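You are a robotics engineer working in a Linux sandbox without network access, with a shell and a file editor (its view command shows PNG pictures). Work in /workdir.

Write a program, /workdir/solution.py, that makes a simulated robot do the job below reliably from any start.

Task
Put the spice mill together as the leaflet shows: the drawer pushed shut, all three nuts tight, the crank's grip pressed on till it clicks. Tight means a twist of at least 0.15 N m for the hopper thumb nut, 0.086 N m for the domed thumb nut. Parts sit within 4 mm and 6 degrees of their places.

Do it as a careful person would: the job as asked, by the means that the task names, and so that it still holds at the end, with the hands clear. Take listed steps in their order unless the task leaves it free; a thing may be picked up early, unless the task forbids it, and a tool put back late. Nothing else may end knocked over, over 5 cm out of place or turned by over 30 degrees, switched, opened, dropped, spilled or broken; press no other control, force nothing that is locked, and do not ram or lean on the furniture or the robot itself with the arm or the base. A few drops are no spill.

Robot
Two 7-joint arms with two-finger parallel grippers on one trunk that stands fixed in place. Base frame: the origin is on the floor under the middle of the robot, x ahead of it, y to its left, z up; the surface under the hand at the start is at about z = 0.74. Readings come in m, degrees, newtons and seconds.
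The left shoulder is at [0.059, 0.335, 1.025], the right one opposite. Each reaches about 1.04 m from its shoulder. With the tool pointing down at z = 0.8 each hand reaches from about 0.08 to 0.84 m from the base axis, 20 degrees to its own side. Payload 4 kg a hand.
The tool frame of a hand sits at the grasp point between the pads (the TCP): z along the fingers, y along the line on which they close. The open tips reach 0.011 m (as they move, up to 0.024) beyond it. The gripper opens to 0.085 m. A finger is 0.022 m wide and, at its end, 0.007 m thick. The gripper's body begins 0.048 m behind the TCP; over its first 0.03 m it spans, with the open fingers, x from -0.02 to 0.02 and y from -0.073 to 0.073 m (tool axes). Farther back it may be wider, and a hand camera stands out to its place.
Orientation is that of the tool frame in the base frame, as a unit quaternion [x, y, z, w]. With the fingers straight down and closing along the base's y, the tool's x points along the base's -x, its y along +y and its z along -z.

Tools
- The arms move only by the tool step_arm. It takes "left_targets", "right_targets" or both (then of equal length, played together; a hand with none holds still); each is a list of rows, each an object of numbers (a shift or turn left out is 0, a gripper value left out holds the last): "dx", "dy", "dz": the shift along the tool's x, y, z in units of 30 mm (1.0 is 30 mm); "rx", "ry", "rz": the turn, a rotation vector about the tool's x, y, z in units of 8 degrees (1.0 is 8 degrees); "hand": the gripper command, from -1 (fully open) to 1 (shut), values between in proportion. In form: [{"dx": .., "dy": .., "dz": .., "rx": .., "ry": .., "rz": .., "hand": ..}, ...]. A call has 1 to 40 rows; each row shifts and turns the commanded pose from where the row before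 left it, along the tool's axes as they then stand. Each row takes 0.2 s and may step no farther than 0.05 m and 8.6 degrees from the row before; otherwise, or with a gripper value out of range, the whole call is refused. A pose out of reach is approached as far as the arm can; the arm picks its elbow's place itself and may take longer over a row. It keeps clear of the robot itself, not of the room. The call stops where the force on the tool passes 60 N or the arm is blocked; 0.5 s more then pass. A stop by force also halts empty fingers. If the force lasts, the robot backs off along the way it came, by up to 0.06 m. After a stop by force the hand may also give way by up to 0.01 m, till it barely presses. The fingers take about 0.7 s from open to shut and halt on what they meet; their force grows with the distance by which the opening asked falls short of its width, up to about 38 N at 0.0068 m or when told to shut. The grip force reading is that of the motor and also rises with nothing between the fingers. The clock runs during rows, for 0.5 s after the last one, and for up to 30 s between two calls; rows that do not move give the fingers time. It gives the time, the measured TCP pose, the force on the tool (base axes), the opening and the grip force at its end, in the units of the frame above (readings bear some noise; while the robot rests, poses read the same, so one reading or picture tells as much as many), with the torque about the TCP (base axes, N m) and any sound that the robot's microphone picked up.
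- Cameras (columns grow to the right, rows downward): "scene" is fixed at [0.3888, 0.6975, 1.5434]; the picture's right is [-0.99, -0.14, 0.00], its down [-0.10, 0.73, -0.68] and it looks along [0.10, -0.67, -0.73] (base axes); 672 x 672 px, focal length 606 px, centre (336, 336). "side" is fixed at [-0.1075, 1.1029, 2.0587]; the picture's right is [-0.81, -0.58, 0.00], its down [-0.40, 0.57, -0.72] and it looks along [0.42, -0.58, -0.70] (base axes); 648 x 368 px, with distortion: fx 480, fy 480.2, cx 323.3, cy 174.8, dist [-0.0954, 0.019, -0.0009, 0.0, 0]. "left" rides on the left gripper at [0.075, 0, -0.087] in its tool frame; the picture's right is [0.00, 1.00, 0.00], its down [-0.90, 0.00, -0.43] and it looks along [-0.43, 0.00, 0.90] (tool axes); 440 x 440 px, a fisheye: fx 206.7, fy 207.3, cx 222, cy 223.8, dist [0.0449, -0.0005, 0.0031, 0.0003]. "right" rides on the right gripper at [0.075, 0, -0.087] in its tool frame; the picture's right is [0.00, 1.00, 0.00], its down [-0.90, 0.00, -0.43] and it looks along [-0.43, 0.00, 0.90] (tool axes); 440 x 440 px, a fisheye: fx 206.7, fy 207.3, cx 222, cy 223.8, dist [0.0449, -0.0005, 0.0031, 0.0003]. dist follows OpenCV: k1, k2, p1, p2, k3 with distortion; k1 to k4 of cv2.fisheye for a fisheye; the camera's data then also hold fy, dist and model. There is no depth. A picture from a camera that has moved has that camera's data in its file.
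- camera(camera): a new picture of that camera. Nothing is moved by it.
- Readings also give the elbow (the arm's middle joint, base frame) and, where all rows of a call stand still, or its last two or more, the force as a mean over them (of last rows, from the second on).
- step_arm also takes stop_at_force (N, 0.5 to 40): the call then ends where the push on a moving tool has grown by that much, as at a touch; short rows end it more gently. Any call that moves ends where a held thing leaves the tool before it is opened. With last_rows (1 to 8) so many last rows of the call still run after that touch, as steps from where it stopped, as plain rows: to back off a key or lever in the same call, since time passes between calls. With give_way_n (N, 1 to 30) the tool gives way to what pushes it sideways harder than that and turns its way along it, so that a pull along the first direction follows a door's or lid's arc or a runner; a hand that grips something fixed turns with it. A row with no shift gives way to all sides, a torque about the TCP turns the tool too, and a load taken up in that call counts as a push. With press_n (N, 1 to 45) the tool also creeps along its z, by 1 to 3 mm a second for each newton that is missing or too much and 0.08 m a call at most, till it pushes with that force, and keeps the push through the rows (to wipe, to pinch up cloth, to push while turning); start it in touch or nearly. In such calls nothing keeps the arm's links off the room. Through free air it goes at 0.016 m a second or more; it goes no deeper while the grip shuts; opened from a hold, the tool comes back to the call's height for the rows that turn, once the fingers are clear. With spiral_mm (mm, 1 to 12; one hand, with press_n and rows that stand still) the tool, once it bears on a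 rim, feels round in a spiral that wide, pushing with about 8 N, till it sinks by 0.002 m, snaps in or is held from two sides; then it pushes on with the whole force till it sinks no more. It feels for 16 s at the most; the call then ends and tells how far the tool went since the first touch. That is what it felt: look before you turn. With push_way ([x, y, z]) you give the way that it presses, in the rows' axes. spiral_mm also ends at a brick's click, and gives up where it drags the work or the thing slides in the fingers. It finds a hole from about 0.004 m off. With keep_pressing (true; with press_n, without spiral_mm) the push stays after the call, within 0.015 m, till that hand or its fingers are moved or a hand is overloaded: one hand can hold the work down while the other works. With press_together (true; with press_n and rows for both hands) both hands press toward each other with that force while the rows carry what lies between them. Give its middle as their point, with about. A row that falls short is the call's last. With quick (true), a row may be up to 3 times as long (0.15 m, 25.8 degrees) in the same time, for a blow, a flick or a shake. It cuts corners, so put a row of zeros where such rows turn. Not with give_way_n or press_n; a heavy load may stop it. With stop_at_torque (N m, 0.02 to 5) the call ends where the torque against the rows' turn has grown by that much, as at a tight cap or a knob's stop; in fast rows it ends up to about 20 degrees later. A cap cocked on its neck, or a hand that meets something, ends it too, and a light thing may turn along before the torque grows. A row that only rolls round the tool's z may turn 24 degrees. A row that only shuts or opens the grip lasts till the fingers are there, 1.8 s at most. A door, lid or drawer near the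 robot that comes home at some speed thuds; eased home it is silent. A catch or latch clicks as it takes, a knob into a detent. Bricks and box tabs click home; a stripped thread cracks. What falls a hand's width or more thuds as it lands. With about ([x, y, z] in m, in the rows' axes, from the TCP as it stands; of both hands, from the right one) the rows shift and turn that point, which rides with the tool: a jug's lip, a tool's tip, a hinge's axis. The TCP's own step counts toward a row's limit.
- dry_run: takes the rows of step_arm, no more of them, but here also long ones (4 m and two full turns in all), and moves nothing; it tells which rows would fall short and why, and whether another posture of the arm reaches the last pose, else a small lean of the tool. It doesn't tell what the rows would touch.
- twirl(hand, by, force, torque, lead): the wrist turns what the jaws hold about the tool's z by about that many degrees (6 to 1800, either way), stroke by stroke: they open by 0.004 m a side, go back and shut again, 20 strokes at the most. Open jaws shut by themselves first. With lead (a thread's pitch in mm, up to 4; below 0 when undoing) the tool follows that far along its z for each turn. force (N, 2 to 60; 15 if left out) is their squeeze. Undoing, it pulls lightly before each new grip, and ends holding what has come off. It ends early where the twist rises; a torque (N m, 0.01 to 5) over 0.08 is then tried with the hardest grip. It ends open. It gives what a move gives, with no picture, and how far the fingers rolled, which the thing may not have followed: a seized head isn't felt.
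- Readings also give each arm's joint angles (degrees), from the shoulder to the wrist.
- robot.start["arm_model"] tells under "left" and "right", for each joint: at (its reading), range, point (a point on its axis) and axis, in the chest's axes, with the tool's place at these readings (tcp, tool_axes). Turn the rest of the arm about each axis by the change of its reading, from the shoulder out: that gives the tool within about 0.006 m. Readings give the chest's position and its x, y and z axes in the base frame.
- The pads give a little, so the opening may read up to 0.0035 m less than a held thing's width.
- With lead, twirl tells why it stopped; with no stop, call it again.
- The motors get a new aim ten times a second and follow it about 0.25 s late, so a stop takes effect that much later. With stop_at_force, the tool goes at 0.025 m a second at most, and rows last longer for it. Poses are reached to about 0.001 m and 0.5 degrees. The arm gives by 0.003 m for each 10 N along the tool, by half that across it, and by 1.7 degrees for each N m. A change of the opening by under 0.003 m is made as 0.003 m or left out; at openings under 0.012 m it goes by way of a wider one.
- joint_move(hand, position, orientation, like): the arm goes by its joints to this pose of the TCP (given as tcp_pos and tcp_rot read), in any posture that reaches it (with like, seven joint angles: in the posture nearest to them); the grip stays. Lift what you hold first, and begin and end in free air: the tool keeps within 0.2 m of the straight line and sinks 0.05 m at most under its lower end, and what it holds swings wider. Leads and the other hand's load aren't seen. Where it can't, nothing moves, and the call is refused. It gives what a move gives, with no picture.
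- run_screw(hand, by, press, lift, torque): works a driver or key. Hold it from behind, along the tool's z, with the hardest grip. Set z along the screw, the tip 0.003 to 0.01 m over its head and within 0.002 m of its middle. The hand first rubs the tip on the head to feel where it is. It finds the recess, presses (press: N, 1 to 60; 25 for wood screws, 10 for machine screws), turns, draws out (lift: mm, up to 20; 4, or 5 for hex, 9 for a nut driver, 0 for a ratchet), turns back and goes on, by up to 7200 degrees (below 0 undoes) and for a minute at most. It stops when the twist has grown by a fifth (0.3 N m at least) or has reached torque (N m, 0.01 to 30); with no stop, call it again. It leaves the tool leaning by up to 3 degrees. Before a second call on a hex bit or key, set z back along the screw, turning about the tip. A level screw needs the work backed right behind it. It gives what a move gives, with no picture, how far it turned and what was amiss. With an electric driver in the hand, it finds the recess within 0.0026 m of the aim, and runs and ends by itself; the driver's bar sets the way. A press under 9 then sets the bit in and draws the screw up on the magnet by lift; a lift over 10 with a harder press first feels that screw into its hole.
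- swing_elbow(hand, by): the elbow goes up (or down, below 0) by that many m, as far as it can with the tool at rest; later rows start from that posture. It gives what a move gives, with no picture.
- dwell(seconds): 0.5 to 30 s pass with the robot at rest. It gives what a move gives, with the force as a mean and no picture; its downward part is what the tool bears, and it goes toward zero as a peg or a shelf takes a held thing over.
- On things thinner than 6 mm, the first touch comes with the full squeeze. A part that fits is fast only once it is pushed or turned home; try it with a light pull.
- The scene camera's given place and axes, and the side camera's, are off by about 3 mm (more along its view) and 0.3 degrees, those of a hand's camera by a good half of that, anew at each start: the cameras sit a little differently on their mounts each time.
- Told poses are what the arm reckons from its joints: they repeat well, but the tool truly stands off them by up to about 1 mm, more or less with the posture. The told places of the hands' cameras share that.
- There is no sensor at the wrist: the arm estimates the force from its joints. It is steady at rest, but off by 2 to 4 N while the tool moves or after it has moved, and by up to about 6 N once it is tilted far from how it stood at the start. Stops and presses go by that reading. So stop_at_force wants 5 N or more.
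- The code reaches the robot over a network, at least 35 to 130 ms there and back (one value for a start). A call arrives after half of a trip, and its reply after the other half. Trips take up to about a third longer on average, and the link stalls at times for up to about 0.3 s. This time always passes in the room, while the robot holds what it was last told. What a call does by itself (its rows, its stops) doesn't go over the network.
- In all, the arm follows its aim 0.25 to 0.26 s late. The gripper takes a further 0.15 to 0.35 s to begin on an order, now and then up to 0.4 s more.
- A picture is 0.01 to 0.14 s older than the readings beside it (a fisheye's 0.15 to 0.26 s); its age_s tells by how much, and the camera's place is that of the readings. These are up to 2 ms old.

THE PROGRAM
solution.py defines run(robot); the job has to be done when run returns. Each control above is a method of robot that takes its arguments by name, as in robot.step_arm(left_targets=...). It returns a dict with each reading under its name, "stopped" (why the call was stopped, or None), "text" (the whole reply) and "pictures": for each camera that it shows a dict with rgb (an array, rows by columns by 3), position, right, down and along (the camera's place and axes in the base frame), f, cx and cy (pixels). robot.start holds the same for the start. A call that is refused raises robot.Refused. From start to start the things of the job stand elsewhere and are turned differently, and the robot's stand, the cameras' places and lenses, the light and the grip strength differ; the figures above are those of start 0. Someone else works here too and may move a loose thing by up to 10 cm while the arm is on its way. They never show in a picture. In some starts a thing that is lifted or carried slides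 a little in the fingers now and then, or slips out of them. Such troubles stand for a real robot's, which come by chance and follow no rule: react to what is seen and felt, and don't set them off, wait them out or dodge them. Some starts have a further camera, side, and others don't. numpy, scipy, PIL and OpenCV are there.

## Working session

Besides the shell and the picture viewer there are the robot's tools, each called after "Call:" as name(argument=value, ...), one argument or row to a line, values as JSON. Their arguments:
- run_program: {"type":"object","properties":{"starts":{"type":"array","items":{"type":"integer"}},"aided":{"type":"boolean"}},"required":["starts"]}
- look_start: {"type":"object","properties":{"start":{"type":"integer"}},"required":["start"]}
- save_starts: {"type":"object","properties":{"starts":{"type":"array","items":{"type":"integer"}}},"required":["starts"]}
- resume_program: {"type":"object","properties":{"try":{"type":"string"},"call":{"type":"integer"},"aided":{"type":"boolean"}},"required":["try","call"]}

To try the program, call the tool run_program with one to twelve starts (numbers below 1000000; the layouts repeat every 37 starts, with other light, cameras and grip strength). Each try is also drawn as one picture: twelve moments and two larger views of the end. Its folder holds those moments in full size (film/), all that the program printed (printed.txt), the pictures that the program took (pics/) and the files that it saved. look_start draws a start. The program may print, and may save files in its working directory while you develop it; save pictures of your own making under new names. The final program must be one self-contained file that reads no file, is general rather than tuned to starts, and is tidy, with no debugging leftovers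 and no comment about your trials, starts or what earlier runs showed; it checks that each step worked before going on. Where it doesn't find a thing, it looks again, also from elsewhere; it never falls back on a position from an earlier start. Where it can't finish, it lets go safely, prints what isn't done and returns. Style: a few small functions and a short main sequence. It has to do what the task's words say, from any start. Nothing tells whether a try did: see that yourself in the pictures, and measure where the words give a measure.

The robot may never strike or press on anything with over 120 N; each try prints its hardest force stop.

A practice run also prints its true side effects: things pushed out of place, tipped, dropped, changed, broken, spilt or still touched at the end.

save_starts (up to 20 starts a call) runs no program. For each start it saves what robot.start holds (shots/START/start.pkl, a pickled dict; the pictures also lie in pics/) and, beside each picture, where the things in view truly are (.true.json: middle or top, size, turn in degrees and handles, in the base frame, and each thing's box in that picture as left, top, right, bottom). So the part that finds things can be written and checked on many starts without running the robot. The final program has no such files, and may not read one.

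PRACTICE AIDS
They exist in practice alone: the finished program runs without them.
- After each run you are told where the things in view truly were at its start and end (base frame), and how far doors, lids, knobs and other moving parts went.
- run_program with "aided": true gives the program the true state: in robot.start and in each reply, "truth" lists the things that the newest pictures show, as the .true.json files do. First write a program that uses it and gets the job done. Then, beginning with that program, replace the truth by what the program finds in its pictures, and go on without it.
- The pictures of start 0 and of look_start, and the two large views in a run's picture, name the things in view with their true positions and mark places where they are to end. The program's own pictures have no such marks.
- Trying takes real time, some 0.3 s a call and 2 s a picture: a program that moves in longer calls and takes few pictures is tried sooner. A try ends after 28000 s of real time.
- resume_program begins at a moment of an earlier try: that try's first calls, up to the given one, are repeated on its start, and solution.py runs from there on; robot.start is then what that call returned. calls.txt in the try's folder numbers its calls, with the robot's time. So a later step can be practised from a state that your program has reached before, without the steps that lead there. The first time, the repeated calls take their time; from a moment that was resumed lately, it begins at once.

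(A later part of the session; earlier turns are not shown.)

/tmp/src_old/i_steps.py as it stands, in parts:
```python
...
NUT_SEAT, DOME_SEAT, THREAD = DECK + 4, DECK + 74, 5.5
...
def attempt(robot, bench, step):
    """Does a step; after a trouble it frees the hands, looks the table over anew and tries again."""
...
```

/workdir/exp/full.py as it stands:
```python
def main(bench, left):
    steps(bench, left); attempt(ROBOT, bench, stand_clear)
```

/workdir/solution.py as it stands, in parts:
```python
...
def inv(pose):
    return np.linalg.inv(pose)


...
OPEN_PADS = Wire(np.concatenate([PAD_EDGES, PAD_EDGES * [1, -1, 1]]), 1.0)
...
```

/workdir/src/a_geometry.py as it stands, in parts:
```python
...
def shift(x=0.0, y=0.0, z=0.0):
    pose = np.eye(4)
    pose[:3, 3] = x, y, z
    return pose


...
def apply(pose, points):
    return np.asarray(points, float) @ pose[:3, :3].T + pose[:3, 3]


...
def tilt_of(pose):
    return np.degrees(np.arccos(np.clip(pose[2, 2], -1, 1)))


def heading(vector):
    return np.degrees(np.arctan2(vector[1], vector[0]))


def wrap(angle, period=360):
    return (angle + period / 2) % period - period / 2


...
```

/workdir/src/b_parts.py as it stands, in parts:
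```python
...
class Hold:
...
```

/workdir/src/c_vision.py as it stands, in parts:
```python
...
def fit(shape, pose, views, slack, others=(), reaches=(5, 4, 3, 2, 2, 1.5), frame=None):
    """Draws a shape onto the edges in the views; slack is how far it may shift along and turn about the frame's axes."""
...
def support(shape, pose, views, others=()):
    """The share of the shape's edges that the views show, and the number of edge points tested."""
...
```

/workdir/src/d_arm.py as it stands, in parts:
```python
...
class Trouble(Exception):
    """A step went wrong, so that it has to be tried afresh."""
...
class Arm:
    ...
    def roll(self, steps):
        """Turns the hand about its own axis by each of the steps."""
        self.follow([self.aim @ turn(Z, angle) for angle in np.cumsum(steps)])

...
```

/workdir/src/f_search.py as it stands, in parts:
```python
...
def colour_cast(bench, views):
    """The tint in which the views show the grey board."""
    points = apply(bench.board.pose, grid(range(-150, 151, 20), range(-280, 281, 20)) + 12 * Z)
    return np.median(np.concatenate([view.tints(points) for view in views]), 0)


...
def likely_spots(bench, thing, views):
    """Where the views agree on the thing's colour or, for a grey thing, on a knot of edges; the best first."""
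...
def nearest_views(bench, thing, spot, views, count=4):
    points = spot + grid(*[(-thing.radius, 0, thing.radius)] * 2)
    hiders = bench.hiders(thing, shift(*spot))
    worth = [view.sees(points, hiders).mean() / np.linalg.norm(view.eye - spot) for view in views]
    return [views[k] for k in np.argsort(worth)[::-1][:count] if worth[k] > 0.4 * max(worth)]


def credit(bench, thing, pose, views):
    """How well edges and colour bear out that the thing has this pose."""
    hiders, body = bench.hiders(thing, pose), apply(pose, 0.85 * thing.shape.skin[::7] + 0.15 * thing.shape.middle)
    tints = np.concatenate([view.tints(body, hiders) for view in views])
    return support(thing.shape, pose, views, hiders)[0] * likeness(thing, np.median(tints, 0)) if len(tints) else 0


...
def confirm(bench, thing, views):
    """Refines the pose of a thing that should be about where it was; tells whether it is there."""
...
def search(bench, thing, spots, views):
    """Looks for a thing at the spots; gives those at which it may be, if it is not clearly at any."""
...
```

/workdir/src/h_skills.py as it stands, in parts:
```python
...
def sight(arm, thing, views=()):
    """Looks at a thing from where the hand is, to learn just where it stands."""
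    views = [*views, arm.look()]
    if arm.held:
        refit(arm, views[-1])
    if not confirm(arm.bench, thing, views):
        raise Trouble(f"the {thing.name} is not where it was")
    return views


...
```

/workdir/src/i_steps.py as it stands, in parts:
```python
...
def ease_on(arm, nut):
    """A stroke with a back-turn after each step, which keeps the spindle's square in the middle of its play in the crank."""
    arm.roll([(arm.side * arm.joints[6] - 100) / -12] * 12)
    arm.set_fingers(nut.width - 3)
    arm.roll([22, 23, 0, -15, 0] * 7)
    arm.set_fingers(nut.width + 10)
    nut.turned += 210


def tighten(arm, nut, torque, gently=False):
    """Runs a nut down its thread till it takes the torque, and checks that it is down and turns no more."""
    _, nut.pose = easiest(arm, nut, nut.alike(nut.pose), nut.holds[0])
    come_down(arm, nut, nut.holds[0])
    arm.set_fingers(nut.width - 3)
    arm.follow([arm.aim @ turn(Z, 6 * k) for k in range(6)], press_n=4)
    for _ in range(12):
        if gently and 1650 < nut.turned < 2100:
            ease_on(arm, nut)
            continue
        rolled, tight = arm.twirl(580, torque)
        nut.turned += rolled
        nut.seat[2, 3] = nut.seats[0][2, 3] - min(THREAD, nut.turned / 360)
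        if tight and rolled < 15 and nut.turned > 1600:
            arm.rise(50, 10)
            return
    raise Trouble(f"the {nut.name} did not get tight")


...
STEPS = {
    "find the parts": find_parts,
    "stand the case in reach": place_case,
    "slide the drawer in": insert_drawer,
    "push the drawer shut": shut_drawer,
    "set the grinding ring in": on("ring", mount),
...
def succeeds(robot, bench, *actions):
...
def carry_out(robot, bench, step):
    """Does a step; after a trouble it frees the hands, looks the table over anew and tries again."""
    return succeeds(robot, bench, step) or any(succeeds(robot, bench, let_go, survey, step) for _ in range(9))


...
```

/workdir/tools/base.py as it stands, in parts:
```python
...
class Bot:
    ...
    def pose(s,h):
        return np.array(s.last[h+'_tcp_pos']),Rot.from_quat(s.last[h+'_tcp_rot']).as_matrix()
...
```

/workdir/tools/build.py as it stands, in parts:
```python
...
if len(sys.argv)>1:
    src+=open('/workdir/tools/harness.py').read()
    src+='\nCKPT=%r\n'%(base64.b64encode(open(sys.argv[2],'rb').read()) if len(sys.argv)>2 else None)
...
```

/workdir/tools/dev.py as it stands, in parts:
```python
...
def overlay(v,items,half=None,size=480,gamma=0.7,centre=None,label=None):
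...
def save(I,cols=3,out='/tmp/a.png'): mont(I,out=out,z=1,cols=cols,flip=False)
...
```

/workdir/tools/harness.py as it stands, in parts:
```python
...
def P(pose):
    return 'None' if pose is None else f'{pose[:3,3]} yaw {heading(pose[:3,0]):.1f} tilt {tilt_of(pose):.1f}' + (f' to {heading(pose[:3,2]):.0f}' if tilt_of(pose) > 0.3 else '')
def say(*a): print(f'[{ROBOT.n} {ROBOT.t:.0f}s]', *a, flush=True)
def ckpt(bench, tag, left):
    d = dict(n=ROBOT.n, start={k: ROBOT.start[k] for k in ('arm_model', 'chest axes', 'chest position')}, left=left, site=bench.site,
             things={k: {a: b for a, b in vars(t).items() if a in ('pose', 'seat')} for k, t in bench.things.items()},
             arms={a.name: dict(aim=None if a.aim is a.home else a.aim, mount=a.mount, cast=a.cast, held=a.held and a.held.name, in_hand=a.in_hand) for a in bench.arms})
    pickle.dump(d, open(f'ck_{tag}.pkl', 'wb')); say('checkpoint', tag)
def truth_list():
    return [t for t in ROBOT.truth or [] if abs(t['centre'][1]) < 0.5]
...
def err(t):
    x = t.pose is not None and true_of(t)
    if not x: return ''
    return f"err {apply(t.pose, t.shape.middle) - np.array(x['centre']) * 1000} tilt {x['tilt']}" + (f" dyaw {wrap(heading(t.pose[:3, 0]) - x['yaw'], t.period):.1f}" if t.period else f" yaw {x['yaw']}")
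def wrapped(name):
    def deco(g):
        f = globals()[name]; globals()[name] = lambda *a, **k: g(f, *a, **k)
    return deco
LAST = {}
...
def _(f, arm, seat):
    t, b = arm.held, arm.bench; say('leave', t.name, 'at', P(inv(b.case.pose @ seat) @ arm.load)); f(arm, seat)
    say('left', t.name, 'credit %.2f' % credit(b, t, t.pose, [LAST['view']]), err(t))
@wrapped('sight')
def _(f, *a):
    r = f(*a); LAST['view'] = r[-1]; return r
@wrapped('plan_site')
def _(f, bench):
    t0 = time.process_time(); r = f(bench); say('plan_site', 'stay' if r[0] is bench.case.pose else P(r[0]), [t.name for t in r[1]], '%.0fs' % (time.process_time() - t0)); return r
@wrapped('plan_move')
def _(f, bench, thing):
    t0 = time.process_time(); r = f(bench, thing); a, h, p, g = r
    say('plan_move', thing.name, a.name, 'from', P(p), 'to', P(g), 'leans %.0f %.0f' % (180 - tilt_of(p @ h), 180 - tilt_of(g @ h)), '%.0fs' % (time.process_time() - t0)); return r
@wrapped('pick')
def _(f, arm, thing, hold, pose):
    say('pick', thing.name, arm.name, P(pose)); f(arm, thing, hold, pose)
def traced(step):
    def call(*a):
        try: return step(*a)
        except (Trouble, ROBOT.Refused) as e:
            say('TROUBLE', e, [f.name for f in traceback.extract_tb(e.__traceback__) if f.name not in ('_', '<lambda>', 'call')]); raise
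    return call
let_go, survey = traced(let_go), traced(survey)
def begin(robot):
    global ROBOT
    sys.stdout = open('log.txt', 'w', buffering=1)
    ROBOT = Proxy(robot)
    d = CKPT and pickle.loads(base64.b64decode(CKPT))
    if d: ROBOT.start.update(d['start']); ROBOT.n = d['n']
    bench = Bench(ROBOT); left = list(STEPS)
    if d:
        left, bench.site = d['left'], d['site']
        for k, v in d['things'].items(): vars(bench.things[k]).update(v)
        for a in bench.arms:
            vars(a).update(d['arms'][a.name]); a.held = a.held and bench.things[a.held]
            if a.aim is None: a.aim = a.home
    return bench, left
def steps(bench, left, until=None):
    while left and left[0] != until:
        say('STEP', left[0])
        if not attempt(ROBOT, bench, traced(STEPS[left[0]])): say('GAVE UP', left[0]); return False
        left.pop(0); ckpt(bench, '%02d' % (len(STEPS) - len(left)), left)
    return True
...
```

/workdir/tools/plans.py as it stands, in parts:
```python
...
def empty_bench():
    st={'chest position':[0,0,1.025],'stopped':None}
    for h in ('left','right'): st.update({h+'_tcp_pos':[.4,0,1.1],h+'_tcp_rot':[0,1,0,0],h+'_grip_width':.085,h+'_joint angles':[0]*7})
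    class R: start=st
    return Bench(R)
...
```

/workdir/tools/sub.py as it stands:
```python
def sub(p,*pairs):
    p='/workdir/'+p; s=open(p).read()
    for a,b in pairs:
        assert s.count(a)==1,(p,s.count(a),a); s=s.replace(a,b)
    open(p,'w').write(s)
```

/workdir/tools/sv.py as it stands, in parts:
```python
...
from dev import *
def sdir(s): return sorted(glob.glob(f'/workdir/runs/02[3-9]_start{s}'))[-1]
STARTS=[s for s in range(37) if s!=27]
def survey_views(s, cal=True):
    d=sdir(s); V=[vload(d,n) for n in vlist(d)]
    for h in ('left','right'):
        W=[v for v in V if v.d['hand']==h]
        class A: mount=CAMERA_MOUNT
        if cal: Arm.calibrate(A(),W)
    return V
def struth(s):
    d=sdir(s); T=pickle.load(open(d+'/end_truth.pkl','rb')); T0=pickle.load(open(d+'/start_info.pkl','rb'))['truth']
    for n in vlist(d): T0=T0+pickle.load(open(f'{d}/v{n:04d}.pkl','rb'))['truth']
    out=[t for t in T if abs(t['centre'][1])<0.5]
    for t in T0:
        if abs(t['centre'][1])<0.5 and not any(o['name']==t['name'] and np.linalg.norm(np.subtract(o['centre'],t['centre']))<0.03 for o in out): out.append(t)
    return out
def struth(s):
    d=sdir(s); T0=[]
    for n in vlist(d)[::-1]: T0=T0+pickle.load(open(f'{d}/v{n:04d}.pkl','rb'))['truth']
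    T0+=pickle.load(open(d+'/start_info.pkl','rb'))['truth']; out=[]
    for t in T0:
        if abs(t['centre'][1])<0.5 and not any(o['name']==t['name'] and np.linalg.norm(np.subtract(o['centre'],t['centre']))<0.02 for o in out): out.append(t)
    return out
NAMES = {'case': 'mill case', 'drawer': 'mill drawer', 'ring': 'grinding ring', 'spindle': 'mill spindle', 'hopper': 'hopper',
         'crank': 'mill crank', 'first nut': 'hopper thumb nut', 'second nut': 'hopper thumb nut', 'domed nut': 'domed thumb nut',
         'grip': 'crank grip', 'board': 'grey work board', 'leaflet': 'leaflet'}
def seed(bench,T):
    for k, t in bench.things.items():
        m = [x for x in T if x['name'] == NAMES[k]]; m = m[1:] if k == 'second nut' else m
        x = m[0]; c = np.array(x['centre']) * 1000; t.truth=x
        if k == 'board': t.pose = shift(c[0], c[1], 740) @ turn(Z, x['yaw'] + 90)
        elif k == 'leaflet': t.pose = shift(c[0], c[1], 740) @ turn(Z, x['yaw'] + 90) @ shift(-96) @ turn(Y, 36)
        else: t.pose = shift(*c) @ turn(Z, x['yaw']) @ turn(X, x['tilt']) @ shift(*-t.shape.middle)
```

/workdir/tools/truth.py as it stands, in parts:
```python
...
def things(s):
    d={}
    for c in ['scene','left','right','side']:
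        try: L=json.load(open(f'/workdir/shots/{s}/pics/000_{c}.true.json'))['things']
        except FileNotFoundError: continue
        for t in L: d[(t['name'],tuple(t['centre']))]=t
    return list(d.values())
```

```bash
cd /workdir && grep -E "^61[3-8] " runs/037_start35/calllog.txt | cut -c1-200
PYTHONPATH=tools python3 - <<'E'
from sub import sub
sub('src/i_steps.py',
("    arm.roll([(arm.side * arm.joints[6] - 100) / -12] * 12)\n","    arm.roll([(-90 - arm.side * arm.joints[6]) / 12] * 12)\n"),
("        nut.seat[2, 3] = nut.seats[0][2, 3] - min(THREAD, nut.turned / 360)\n","        nut.seat = shift(z=-min(THREAD, nut.turned / 360)) @ nut.seats[0]\n        nut.pose = arm.bench.case.pose @ nut.seat\n"))
sub('src/h_skills.py',
("""    if not confirm(arm.bench, thing, views):
        raise Trouble(f"the {thing.name} is not where it was")""","""    if not confirm(arm.bench, thing, views):
        thing.seat = thing.seat if thing.turned else None
        raise Trouble(f"the {thing.name} is not where it was")"""))
sub('tools/harness.py',
("if a in ('pose', 'seat')}","if a in ('pose', 'seat', 'seats', 'turned')}"),
("in_hand=a.in_hand) for a in bench.arms})","in_hand=a.in_hand, hold=a.hold and vars(a.hold)) for a in bench.arms})"),
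("a.held = a.held and bench.things[a.held]","a.held = a.held and bench.things[a.held]; a.hold = a.hold and Hold(**a.hold)"),
("""r = f(bench, thing); a, h, p, g = r
""","""r = f(bench, thing)
    if r is None: say('plan_move', thing.name, 'NONE', '%.0fs' % (time.process_time() - t0)); return r
    a, h, p, g = r; w = h.width; h = h.pose
"""),
("'leans %.0f %.0f' % (180 - tilt_of(p @ h), 180 - tilt_of(g @ h))","'leans %.0f %.0f w %.0f' % (180 - tilt_of(p @ h), 180 - tilt_of(g @ h), w)"),
("if not attempt(ROBOT, bench, traced(STEPS[left[0]]))","if not carry_out(ROBOT, bench, traced(STEPS[left[0]]))"),
("""f(arm, seat)
    say('left', t.name, 'credit %.2f' % credit(b, t, t.pose, [LAST['view']]), err(t))""","""f(arm, seat)
    say('left', t.name, 'credit %.2f' % LAST['score'], err(t))
@wrapped('sink')
def _(f, arm, seat, feel):
    r = f(arm, seat, feel); say('sink', arm.held.name, '%.1f' % r); return r
@wrapped('read_crank')
def _(f, bench):
    f(bench); y = {t['name']: t for t in truth_list()}
    if 'mill spindle' in y and 'mill crank' in y: say('OFFSET %.0f' % wrap(y['mill spindle']['yaw'] - y['mill crank']['yaw'], 90), 'tilts', y['mill spindle']['tilt'], y['mill crank']['tilt'])
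@wrapped('tighten')
def _(f, arm, nut, *a, **k):
    f(arm, nut, *a, **k); say('TIGHT', nut.name, nut.turned)"""),
("let_go, survey = traced(let_go), traced(survey)","let_go, survey, stand_clear = traced(let_go), traced(survey), traced(stand_clear)"))
open('exp/full.py','w').write('''def main(bench, left):
    steps(bench, left); any(succeeds(ROBOT, bench, let_go, stand_clear) for _ in range(3)); say('LEFT', left)
''')
E
./b full; sed -n 1,60p tools/base.py | head -30; cat tools/top.py
```

```text
613 1501.5 step_arm {'right_targets': 4, 'press_n': 12} p=[478.3  -5.1 918.2] w=24.0 F=[-0.6, -2.2, 12.6] T=[0.09, 0.06, 0.16] j=[ 24  38 -24  79  16  66  38]  
615 1504.2 step_arm {'right_targets': 4, 'press_n': 12} p=[478.8  -5.4 917.9] w=24.0 F=[0.2, 1.2, 14.9] T=[-0.47, 0.33, 0.2] j=[ 33  37  -9  80   6  64 -14]  
617 1506.9 step_arm {'right_targets': 4, 'press_n': 12} p=[478.7  -5.8 918. ] w=24.0 F=[0.7, 1.5, 11.3] T=[-0.54, 0.33, 0.01] j=[ 41  36   6  80  -4  65 -66]  
1894 lines
import numpy as np, cv2, json, pickle, time
from scipy.spatial.transform import Rotation as Rot
CAM_P=np.array([0.075,0,-0.087])
def unit(v):
    v=np.asarray(v,float); return v/np.linalg.norm(v)
def Rz(a): return Rot.from_euler('z',a,degrees=True).as_matrix()
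def Ry(a): return Rot.from_euler('y',a,degrees=True).as_matrix()
def Rx(a): return Rot.from_euler('x',a,degrees=True).as_matrix()
DOWN=np.diag([-1.,1,-1])
class Bot:
    def __init__(s,robot):
        s.r=robot; s.last=robot.start; s.n=0; s.log=[]
    def pose(s,h):
        return np.array(s.last[h+'_tcp_pos']),Rot.from_quat(s.last[h+'_tcp_rot']).as_matrix()
    def rows(s,p0,R0,p1,R1,step=0.045,turn=8.0,hand=None):
        rv=Rot.from_matrix(R0.T@R1).as_rotvec()
        n=int(max(1,np.ceil(np.linalg.norm(p1-p0)/step),np.ceil(np.degrees(np.linalg.norm(rv))/turn)))
        out=[];R=R0
        for i in range(n):
            d=R.T@(p1-p0)/n/0.03; r=np.degrees(rv)/n/8
            row=dict(dx=d[0],dy=d[1],dz=d[2],rx=r[0],ry=r[1],rz=r[2])
            if hand is not None: row['hand']=hand
            out.append({k:float(v) for k,v in row.items()}); R=R@Rot.from_rotvec(rv/n).as_matrix()
        return out
    def step(s,h,rows,**kw):
        s.last=s.r.step_arm(**{h+'_targets':rows},**kw); return s.last
    def move(s,h,p,R,step=0.045,turn=8.0,hand=None,**kw):
        p0,R0=s.pose(h); rows=s.rows(p0,R0,np.array(p,float),R,step,turn,hand)
        for i in range(0,len(rows),40):
            s.step(h,rows[i:i+40],**kw)
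from plans import *
def top(B,label='',z=0.62):
    im=np.full((int(640*z),int(960*z),3),255,np.uint8)
    def px(p): return np.stack([(480-p[:,1])*z,(860-p[:,0])*z],1).astype(int)
    for t in B.standing():
        p=apply(t.pose,t.shape.skin); p=p[p[:,2]<900] if t is B.leaflet else p
        u=px(p); ok=(u[:,0]>=0)&(u[:,1]>=0)&(u[:,0]<im.shape[1])&(u[:,1]<im.shape[0])
        col={GREY:(90,90,90),WALNUT:(30,60,120),BEECH:(60,160,220),BRASS:(0,170,170)}[t.tint]
        im[u[ok,1],u[ok,0]]=col if t is not B.leaflet else (230,200,200)
        if t.radius and tilt_of(t.pose)>2: cv2.putText(im,'%s%d'%(t.name[0],tilt_of(t.pose)),tuple(px(t.pose[None,:3,3])[0]+[8,0]),0,0.35,(0,0,255),1)
    cv2.line(im,*map(tuple,px(apply(B.case.pose,[[0,-60,0],[0,-110,0]]))),(0,0,255),2)
    cv2.putText(im,str(label),(4,14),0,0.5,(255,0,0),1); return im
if __name__=='__main__': save([top(bench_of(n),n) for n in eval(sys.argv[1])],cols=3)
```

```bash
cd /workdir && cat > tools/detect.py <<'E'
# runs the survey's search on the saved surveys and compares it with the truth
import sys; sys.path.insert(0,'/workdir/tools')
from sv import *
from plans import empty_bench
def prepared(s):
    B=empty_bench(); V=survey_views(s); TR=struth(s); seed(B,TR); true={k:t.pose for k,t in B.things.items()}
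    for t in [B.case]+B.parts: t.pose=None
    for h in ('left','right'):
        W=[v for v in V if v.d['hand']==h]; c=colour_cast(B,W)
        for v in W: v.tint-=c
    return B,V[2:],TR,true
def judge(t,pose,TR):
    c=apply(pose,t.shape.middle); x=min([x for x in TR if x['name']==NAMES[t.name]],key=lambda x:np.linalg.norm(np.array(x['centre'])*1000-c)); e=c-np.array(x['centre'])*1000
    bad=np.linalg.norm(e)>4 or abs(tilt_of(pose)-x['tilt'])>7 or t.period and abs(wrap(heading(pose[:3,0])-x['yaw'],180 if t.name=='case' else t.period))>4
    return bad,f"err {e.round(0)} tilt {tilt_of(pose):.0f}/{x['tilt']}"
if __name__=='__main__':
  for s in eval(sys.argv[1]):
    B,V,TR,true=prepared(s); t0=time.process_time(); out=[]
    for t in [B.case]+B.parts:
        spots=likely_spots(B,t,V); doubts=search(B,t,spots,V)
        if t.pose is not None:
            bad,msg=judge(t,t.pose,TR); cr=credit(B,t,t.pose,nearest_views(B,t,t.pose[:3,3],V)); out.append('%.2f'%cr)
            if bad: print(s,t.name,'WRONG',msg,'%.2f'%cr,flush=True)
        else:
            c=[np.array(x['centre'])*1000 for x in TR if x['name']==NAMES[t.name]]
            d=lambda S:[int(min(np.linalg.norm((p-q)[:2]) for q in c)) for p in S]; out.append('----')
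            print(s,t.name,'MISSED tilt',t.truth['tilt'],'spots',d(spots),'doubts',d(doubts),flush=True)
    print(s,'credits',*out,'%.0fs'%(time.process_time()-t0),flush=True)
E
sed -i "s#02\[3-9\]_start#02[3-6]_start#" tools/sv.py
export OMP_NUM_THREADS=1
(python3 tools/detect.py "STARTS[::2]" > /tmp/d1 2>&1 &) ; timeout 570 python3 tools/detect.py "STARTS[1::2]" > /tmp/d2 2>&1; cat /tmp/d1 /tmp/d2
```

```text
0 drawer WRONG err [ 2. 18.  0.] tilt 0/0 0.69
0 grip WRONG err [-1. -3. -3.] tilt 83/78 0.64
0 second nut MISSED tilt 0 spots [2, 204, 285, 159, 361, 336, 338] doubts [2, 338]
0 credits 0.63 0.69 0.53 0.64 0.69 0.52 0.51 0.77 0.62 ---- 59s
2 credits 0.70 0.72 0.72 0.83 0.70 0.73 0.71 0.71 0.74 0.65 60s
4 ring WRONG err [-180. -326.    1.] tilt 89/0 0.59
4 credits 0.62 0.71 0.72 0.72 0.67 0.66 0.59 0.71 0.77 0.57 54s
6 credits 0.55 0.61 0.69 0.79 0.69 0.53 0.58 0.69 0.67 0.53 62s
8 hopper WRONG err [-2.  1. -3.] tilt 12/12 0.60
8 crank WRONG err [-2. -0. -4.] tilt 3/0 0.54
8 spindle MISSED tilt 98 spots [468, 346, 39, 34, 656, 350, 629] doubts [39, 656]
8 second nut MISSED tilt 0 spots [4, 307, 304, 383, 115, 250, 240] doubts [4, 304]
8 credits 0.60 0.66 0.60 0.71 0.62 0.54 0.73 ---- 0.61 ---- 56s
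10 credits 0.71 0.70 0.74 0.81 0.75 0.78 0.71 0.72 0.69 0.69 55s
12 credits 0.69 0.74 0.79 0.83 0.70 0.76 0.77 0.72 0.75 0.72 53s
14 credits 0.71 0.76 0.67 0.73 0.66 0.71 0.78 0.69 0.70 0.73 49s
16 credits 0.64 0.52 0.81 0.76 0.61 0.62 0.59 0.61 0.57 0.61 67s
1 credits 0.70 0.63 0.71 0.76 0.69 0.66 0.76 0.63 0.65 0.60 53s
3 grip WRONG err [-0.  2. -0.] tilt 79/90 0.66
3 spindle MISSED tilt 0 spots [338, 22, 277, 284, 129, 316, 307] doubts [284, 277]
3 credits 0.60 0.65 0.63 0.66 0.67 0.67 0.75 ---- 0.76 0.65 59s
5 credits 0.70 0.67 0.72 0.63 0.77 0.71 0.75 0.68 0.75 0.65 58s
7 credits 0.58 0.56 0.66 0.86 0.65 0.70 0.69 0.51 0.80 0.55 51s
9 grip WRONG err [ 1. -0.  0.] tilt 78/90 0.62
9 second nut WRONG err [2. 3. 2.] tilt 15/0 0.55
9 credits 0.65 0.66 0.59 0.62 0.74 0.65 0.77 0.75 0.65 0.55 53s
11 credits 0.70 0.57 0.69 0.79 0.69 0.64 0.74 0.59 0.75 0.63 58s
13 drawer WRONG err [-3. -3.  0.] tilt 0/0 0.56
13 grip WRONG err [-3. -1. -2.] tilt 82/90 0.58
13 credits 0.55 0.56 0.78 0.58 0.68 0.51 0.48 0.64 0.58 0.45 54s
15 grip WRONG err [ 0. -1. -0.] tilt 76/90 0.73
15 credits 0.65 0.60 0.75 0.73 0.61 0.66 0.68 0.66 0.69 0.68 55s
17 hopper WRONG err [-2.  4.  5.] tilt 2/0 0.65
17 grip WRONG err [2. 3. 2.] tilt 66/78 0.37
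17 domed nut WRONG err [191. -30. -12.] tilt 150/0 0.71
17 crank MISSED tilt 0 spots [47, 45, 20, 179, 24, 230, 152] doubts [47, 45]
17 second nut WRONG err [2. 3. 1.] tilt 0/0 0.53
17 credits 0.62 0.68 0.65 0.37 0.71 ---- 0.88 0.56 0.56 0.53 61s
```

```bash
cd /workdir && export OMP_NUM_THREADS=1; timeout 570 python3 tools/detect.py "[s for s in STARTS[1::2] if s>17]" > /tmp/d2b 2>&1; tail -n +15 /tmp/d1; cat /tmp/d2b
```

```text
12 credits 0.69 0.74 0.79 0.83 0.70 0.76 0.77 0.72 0.75 0.72 53s
14 credits 0.71 0.76 0.67 0.73 0.66 0.71 0.78 0.69 0.70 0.73 49s
16 credits 0.64 0.52 0.81 0.76 0.61 0.62 0.59 0.61 0.57 0.61 67s
18 first nut WRONG err [-1. -4. -0.] tilt 90/90 0.59
18 credits 0.67 0.69 0.69 0.80 0.74 0.71 0.78 0.55 0.59 0.62 73s
20 credits 0.67 0.63 0.63 0.72 0.75 0.70 0.72 0.89 0.68 0.58 55s
22 credits 0.69 0.63 0.70 0.80 0.78 0.69 0.64 0.58 0.64 0.62 57s
24 crank WRONG err [-1. -1. -6.] tilt 0/0 0.56
24 ring WRONG err [-300.  303.    7.] tilt 90/18 0.72
24 spindle MISSED tilt 70 spots [401, 276, 39, 209, 174, 316, 284] doubts [39, 284]
24 credits 0.64 0.61 0.63 0.75 0.74 0.56 0.72 ---- 0.66 0.43 65s
26 credits 0.65 0.66 0.76 0.69 0.75 0.70 0.67 0.62 0.67 0.57 66s
29 credits 0.78 0.72 0.72 0.83 0.83 0.72 0.71 0.78 0.79 0.77 47s
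31 crank WRONG err [-0.  1. -4.] tilt 2/0 0.52
31 credits 0.48 0.58 0.72 0.50 0.63 0.52 0.59 0.62 0.50 0.46 70s
33 drawer WRONG err [-6. 14.  0.] tilt 0/0 0.67
33 second nut MISSED tilt 90 spots [6, 148, 179, 284, 268, 331, 307] doubts [6, 284]
33 credits 0.58 0.67 0.74 0.68 0.65 0.63 0.71 0.71 0.55 ---- 61s
35 credits 0.70 0.70 0.74 0.83 0.74 0.78 0.69 0.67 0.81 0.64 70s
19 credits 0.69 0.69 0.65 0.68 0.77 0.70 0.80 0.80 0.76 0.70 74s
21 second nut WRONG err [-137.  482.   15.] tilt 89/0 0.53
21 credits 0.68 0.59 0.80 0.80 0.76 0.65 0.74 0.69 0.64 0.53 59s
23 credits 0.82 0.74 0.56 0.74 0.71 0.72 0.78 0.77 0.72 0.65 58s
25 credits 0.70 0.76 0.78 0.86 0.79 0.78 0.85 0.64 0.76 0.75 53s
28 credits 0.67 0.75 0.67 0.71 0.72 0.74 0.76 0.54 0.66 0.59 68s
30 credits 0.68 0.64 0.78 0.79 0.69 0.68 0.68 0.60 0.86 0.70 52s
32 grip WRONG err [-4.  1. -3.] tilt 82/78 0.65
32 first nut WRONG err [-4.  2. -1.] tilt 90/90 0.47
32 second nut MISSED tilt 90 spots [0, 152, 428, 324, 402, 421, 135] doubts [0, 152]
32 credits 0.56 0.56 0.52 0.65 0.54 0.42 0.79 0.64 0.47 ---- 57s
34 credits 0.60 0.62 0.71 0.71 0.66 0.64 0.58 0.57 0.52 0.52 64s
36 grip WRONG err [-1. -0.  0.] tilt 80/90 0.73
```

```bash
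cd /workdir && ls runs | grep -E "^02[3-7]" | tr '\n' ' '; cat > /tmp/v.py <<'E'
import sys; sys.path.insert(0,'/workdir/tools')
from detect import *
I=[]
for a in sys.argv[1:]:
    s,name=a.split(':'); s=int(s); name=name.replace('_',' ')
    B,V,TR,true=prepared(s)
    for t in [B.case]+B.parts:
        search(B,t,likely_spots(B,t,V),V)
        if t.name==name: break
    pickle.dump({k:x.pose for k,x in B.things.items()},open(f'/tmp/found{s}.pkl','wb'))
    print(s,name,P(t.pose),[(x['centre'],x['tilt']) for x in TR if x['name']==NAMES[name]])
    pose=t.pose if t.pose is not None else true[name]
    I+=[overlay(v,[(t.shape,pose)],size=330,label=a,half=max(30,None or 0) if t.radius<30 else None) for v in (nearest_views(B,t,pose[:3,3],V)*4)[:4]]
save(I,cols=4)
E
OMP_NUM_THREADS=1 python3 /tmp/v.py 0:drawer 33:drawer 4:ring 24:ring
```

```text
023_start0 023_start1 023_start10 023_start11 023_start2 023_start3 023_start4 023_start5 023_start6 023_start7 023_start8 023_start9 024_start12 024_start13 024_start14 024_start15 024_start16 024_start17 024_start18 024_start19 024_start20 024_start21 024_start22 024_start23 025_start24 025_start25 025_start26 025_start28 025_start29 025_start30 025_start31 025_start32 025_start33 025_start34 025_start35 025_start36 026_start37 026_start38 026_start39 026_start40 026_start41 026_start42 026_start43 026_start44 026_start45 026_start46 026_start47 026_start48 027_start0 027_start1 027_start2 027_start27 027_start3 027_start30 027_start35 027_start4 0 drawer [686.5  339.49 752.  ] yaw 176.4 tilt 0.0 [([0.685, 0.33, 0.774], 0)]
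33 drawer [606.65 448.24 752.  ] yaw -160.0 tilt 0.0 [([0.609, 0.442, 0.774], 0)]
4 ring [ 341.42 -436.74  760.92] yaw -25.6 tilt 89.3 to -26 [([0.529, -0.114, 0.76], 0)]
24 ring [332.63 498.19 760.91] yaw 23.5 tilt 90.2 to -156 [([0.625, 0.192, 0.754], 18)]
```

View /tmp/a.png

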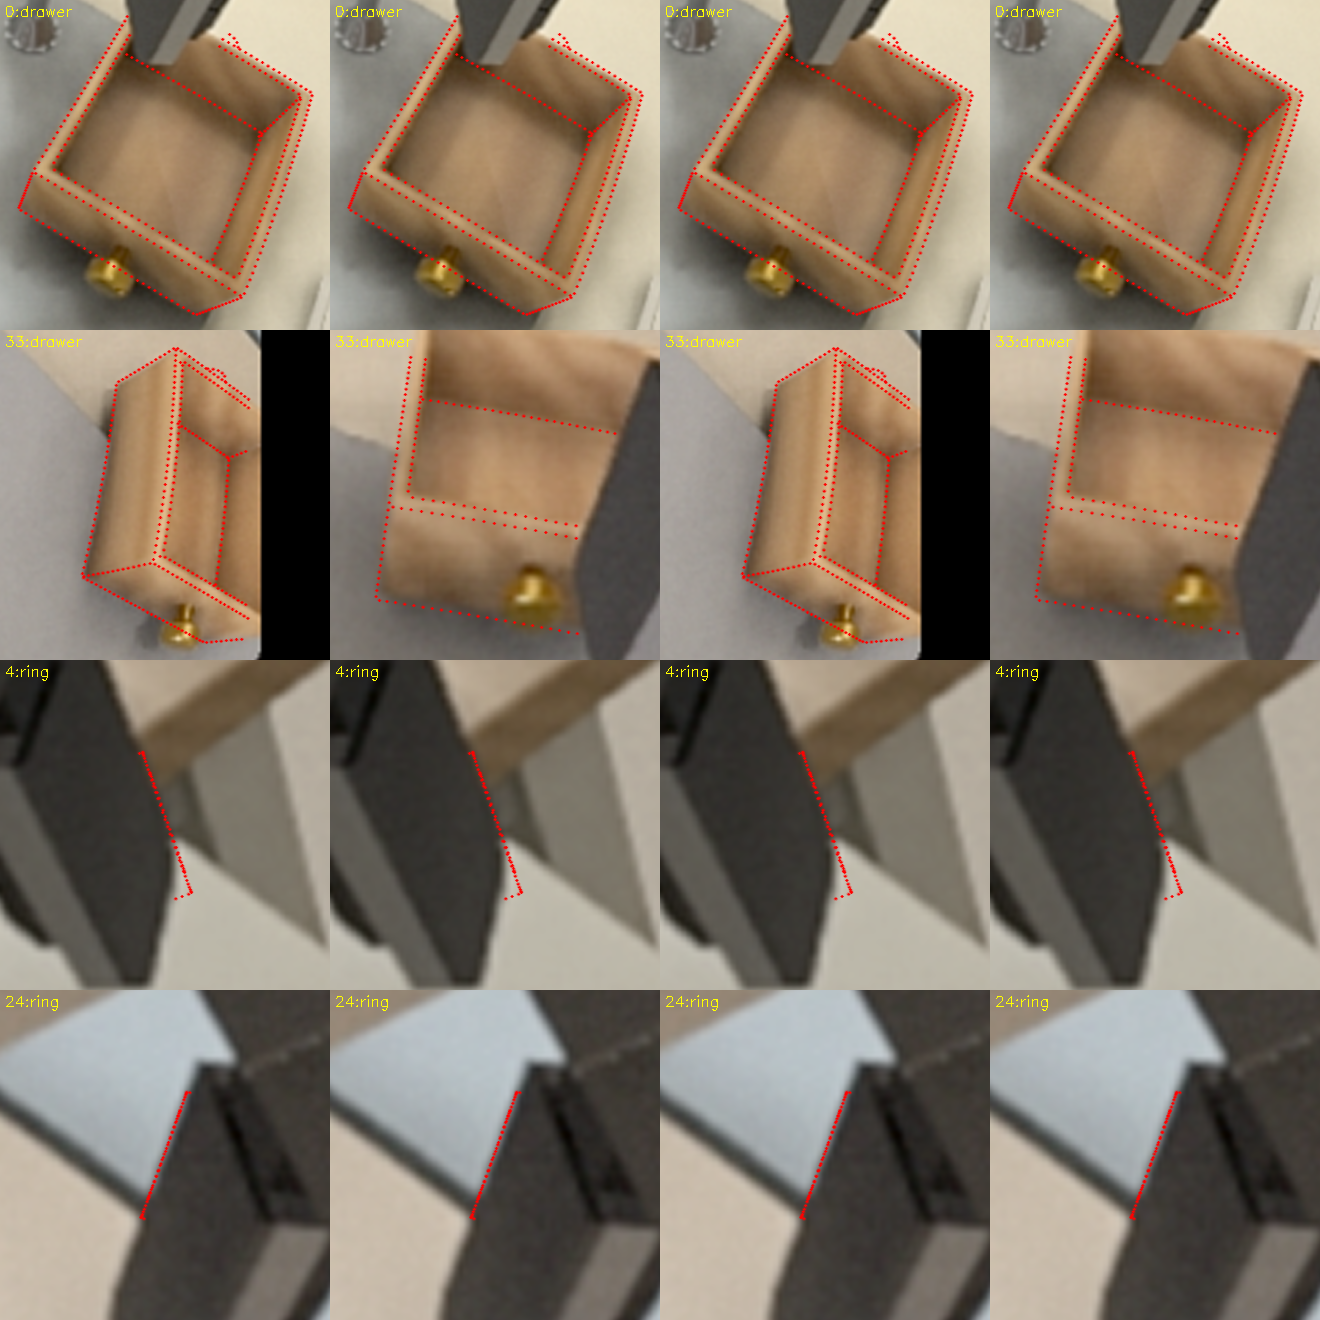

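```bash
cd /workdir && OMP_NUM_THREADS=1 python3 /tmp/v.py 17:domed_nut 17:crank 21:second_nut 3:spindle 32:second_nut
```

```text
17 domed nut [ 800.73 -170.2   759.79] yaw 154.3 tilt 150.5 to -26 [([0.614, -0.142, 0.762], 0)]
17 crank None [([0.548, -0.085, 0.77], 0)]
21 second nut [418.15 358.55 762.89] yaw -177.2 tilt 89.1 to -180 [([0.728, -0.038, 0.751], 90), ([0.546, -0.124, 0.748], 0)]
3 spindle None [([0.688, 0.036, 0.795], 0)]
32 second nut None [([0.482, -0.013, 0.76], 0), ([0.733, -0.186, 0.751], 90)]
```

View /tmp/a.png

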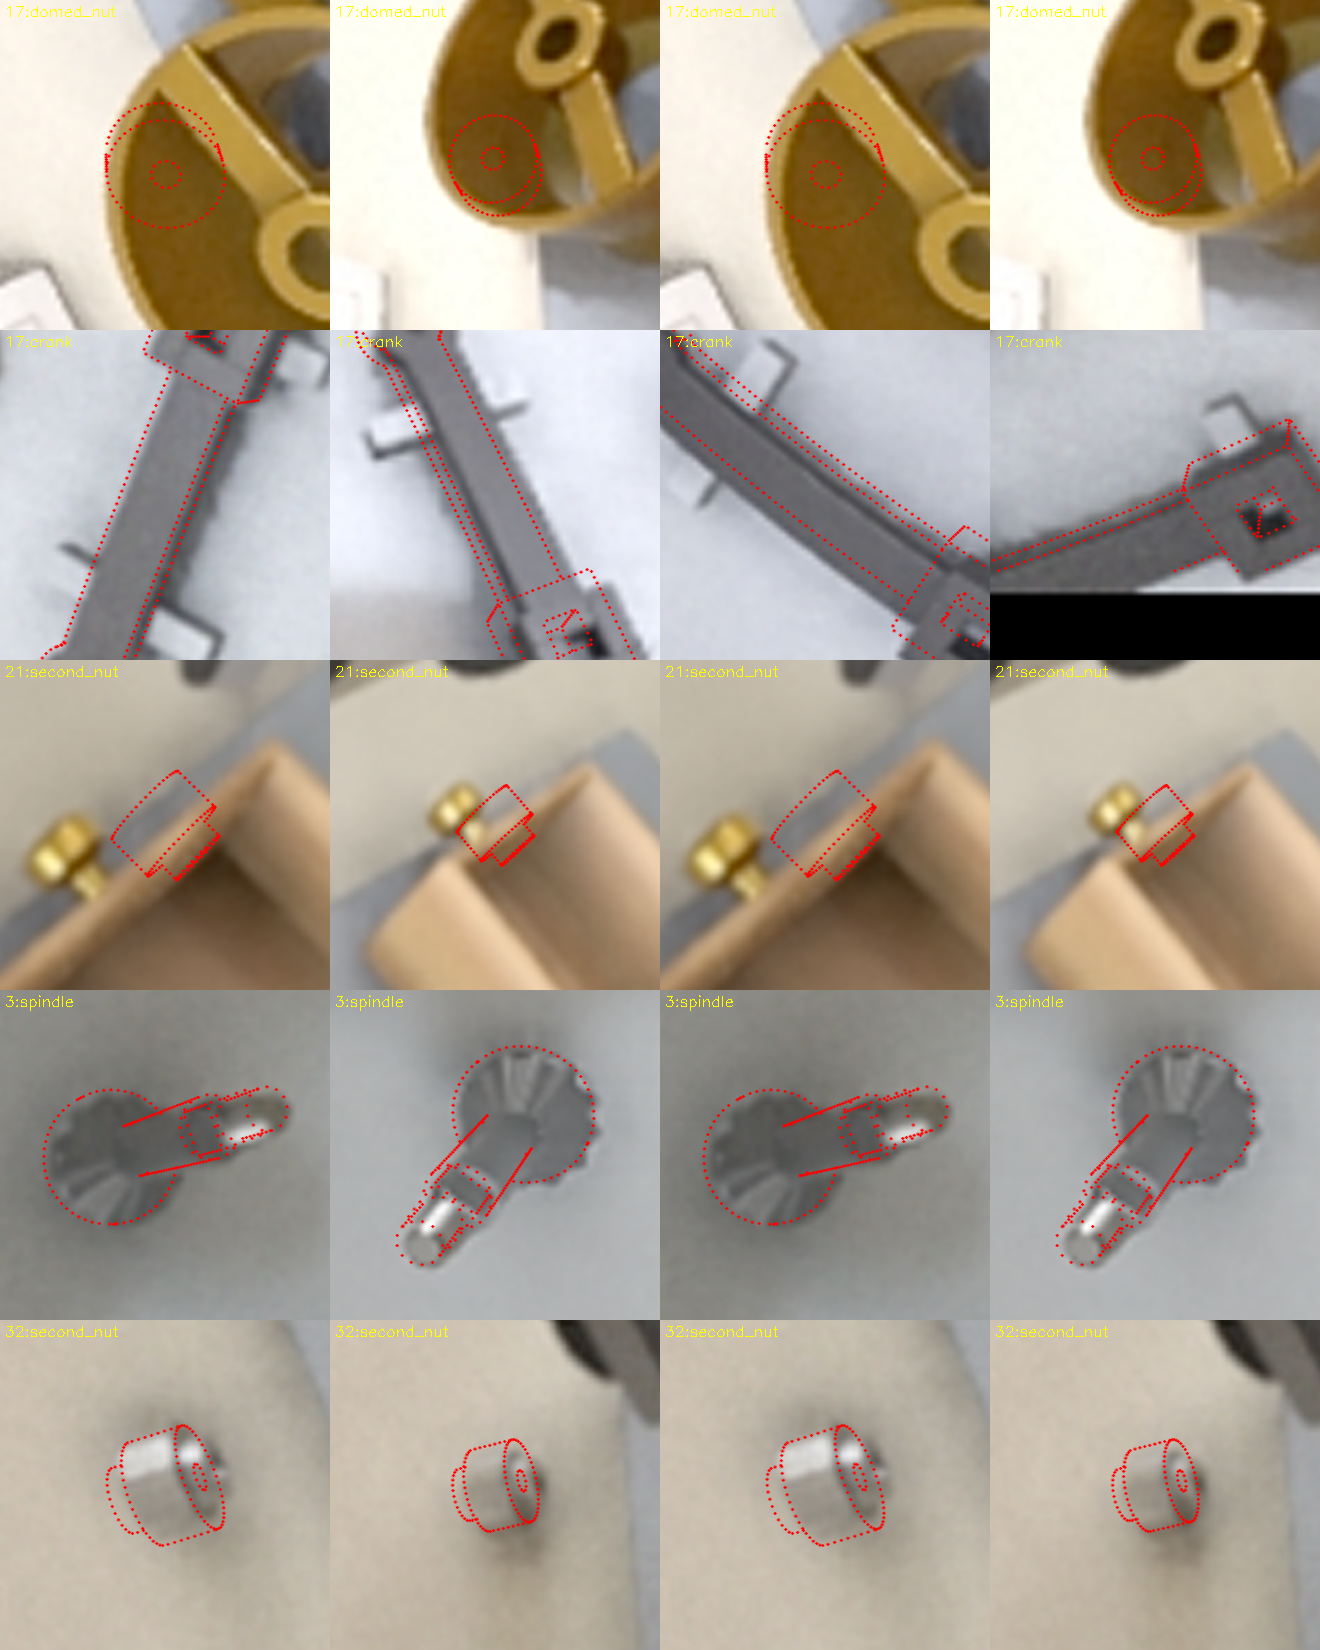

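```bash
cd /workdir && cat > /tmp/w.py <<'E'
import sys; sys.path.insert(0,'/workdir/tools')
from detect import *
I=[]
for s in (17,13,31,8,24,35):
    V=survey_views(s,cal=False)
    for h in ('left','right'):
        W=[v for v in V if v.d['hand']==h]; o=[]
        for v in W:
            free,v.free=v.free,np.ones_like(v.free); p=fit(OPEN_PADS,v.tool,[v],[3,3,3,.01,.01,.01]); o.append(np.r_[(inv(v.tool)@p)[:3,3],support(OPEN_PADS,p,[v])[0]]); v.free=free
        o=np.array(o); print(s,h,len(W),'median',np.median(o,0),'sd',o.std(0),'age',[round(v.d['pic'].get('age_s',0),2) for v in W][:3],'open',round(W[2].d['opening'],1))
E
OMP_NUM_THREADS=1 python3 /tmp/w.py;  OMP_NUM_THREADS=1 python3 /tmp/v.py 24:crank 31:crank 8:crank 17:grip 13:drawer
```

```text
17 left 5 median [-1.   -0.9   2.23  0.93] sd [0.   0.01 0.04 0.01] age [0.17, 0.19, 0.17] open 85.1
17 right 5 median [-0.72 -0.84  1.75  0.46] sd [0.01 0.01 0.86 0.02] age [0.2, 0.21, 0.22] open 85.1
13 left 5 median [ 0.95  0.32 -2.5   0.55] sd [1.12 0.81 1.3  0.21] age [0.15, 0.17, 0.17] open 85.1
13 right 5 median [ 1.59  1.56 -2.3   0.91] sd [0.01 0.01 0.15 0.02] age [0.21, 0.2, 0.22] open 85.1
31 left 5 median [ 0.6   0.17 -0.5   0.52] sd [1.19 0.84 1.69 0.2 ] age [0.18, 0.19, 0.2] open 85.3
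31 right 5 median [-0.04 -0.57  3.09  0.9 ] sd [0.02 0.03 0.08 0.03] age [0.18, 0.16, 0.17] open 85.3
8 left 5 median [-1.1  -0.84  4.61  0.91] sd [0.02 0.03 0.09 0.01] age [0.2, 0.22, 0.2] open 85.3
8 right 5 median [-0.19 -0.52 -0.47  0.5 ] sd [0.53 0.38 0.68 0.02] age [0.17, 0.18, 0.18] open 85.3
24 left 5 median [-0.53  0.93  0.97  0.91] sd [0.01 0.01 0.04 0.02] age [0.22, 0.25, 0.24] open 85.3
24 right 5 median [ 0.39 -0.34  1.69  0.92] sd [0.02 0.01 0.03 0.03] age [0.16, 0.16, 0.18] open 85.3
35 left 5 median [-2.07 -0.2   1.86  0.94] sd [0.01 0.01 0.03 0.02] age [0.17, 0.18, 0.19] open 85.2
35 right 5 median [-0.48  0.04  3.87  0.94] sd [0.01 0.01 0.04 0.04] age [0.17, 0.19, 0.17] open 85.2
24 crank [ 380.91 -102.29  754.  ] yaw -85.7 tilt 0.0 [([0.385, -0.143, 0.77], 0)]
31 crank [504.06 110.97 758.13] yaw -90.9 tilt 2.3 to -99 [([0.504, 0.067, 0.77], 0)]
8 crank [443.23 -50.88 758.14] yaw -89.1 tilt 2.9 to -121 [([0.446, -0.093, 0.77], 0)]
17 grip [475.63 -55.66 760.12] yaw -14.6 tilt 65.9 to -67 [([0.48, -0.074, 0.765], 78)]
13 drawer [498.4 337.6 752. ] yaw -133.7 tilt 0.0 [([0.495, 0.346, 0.774], 0)]
```

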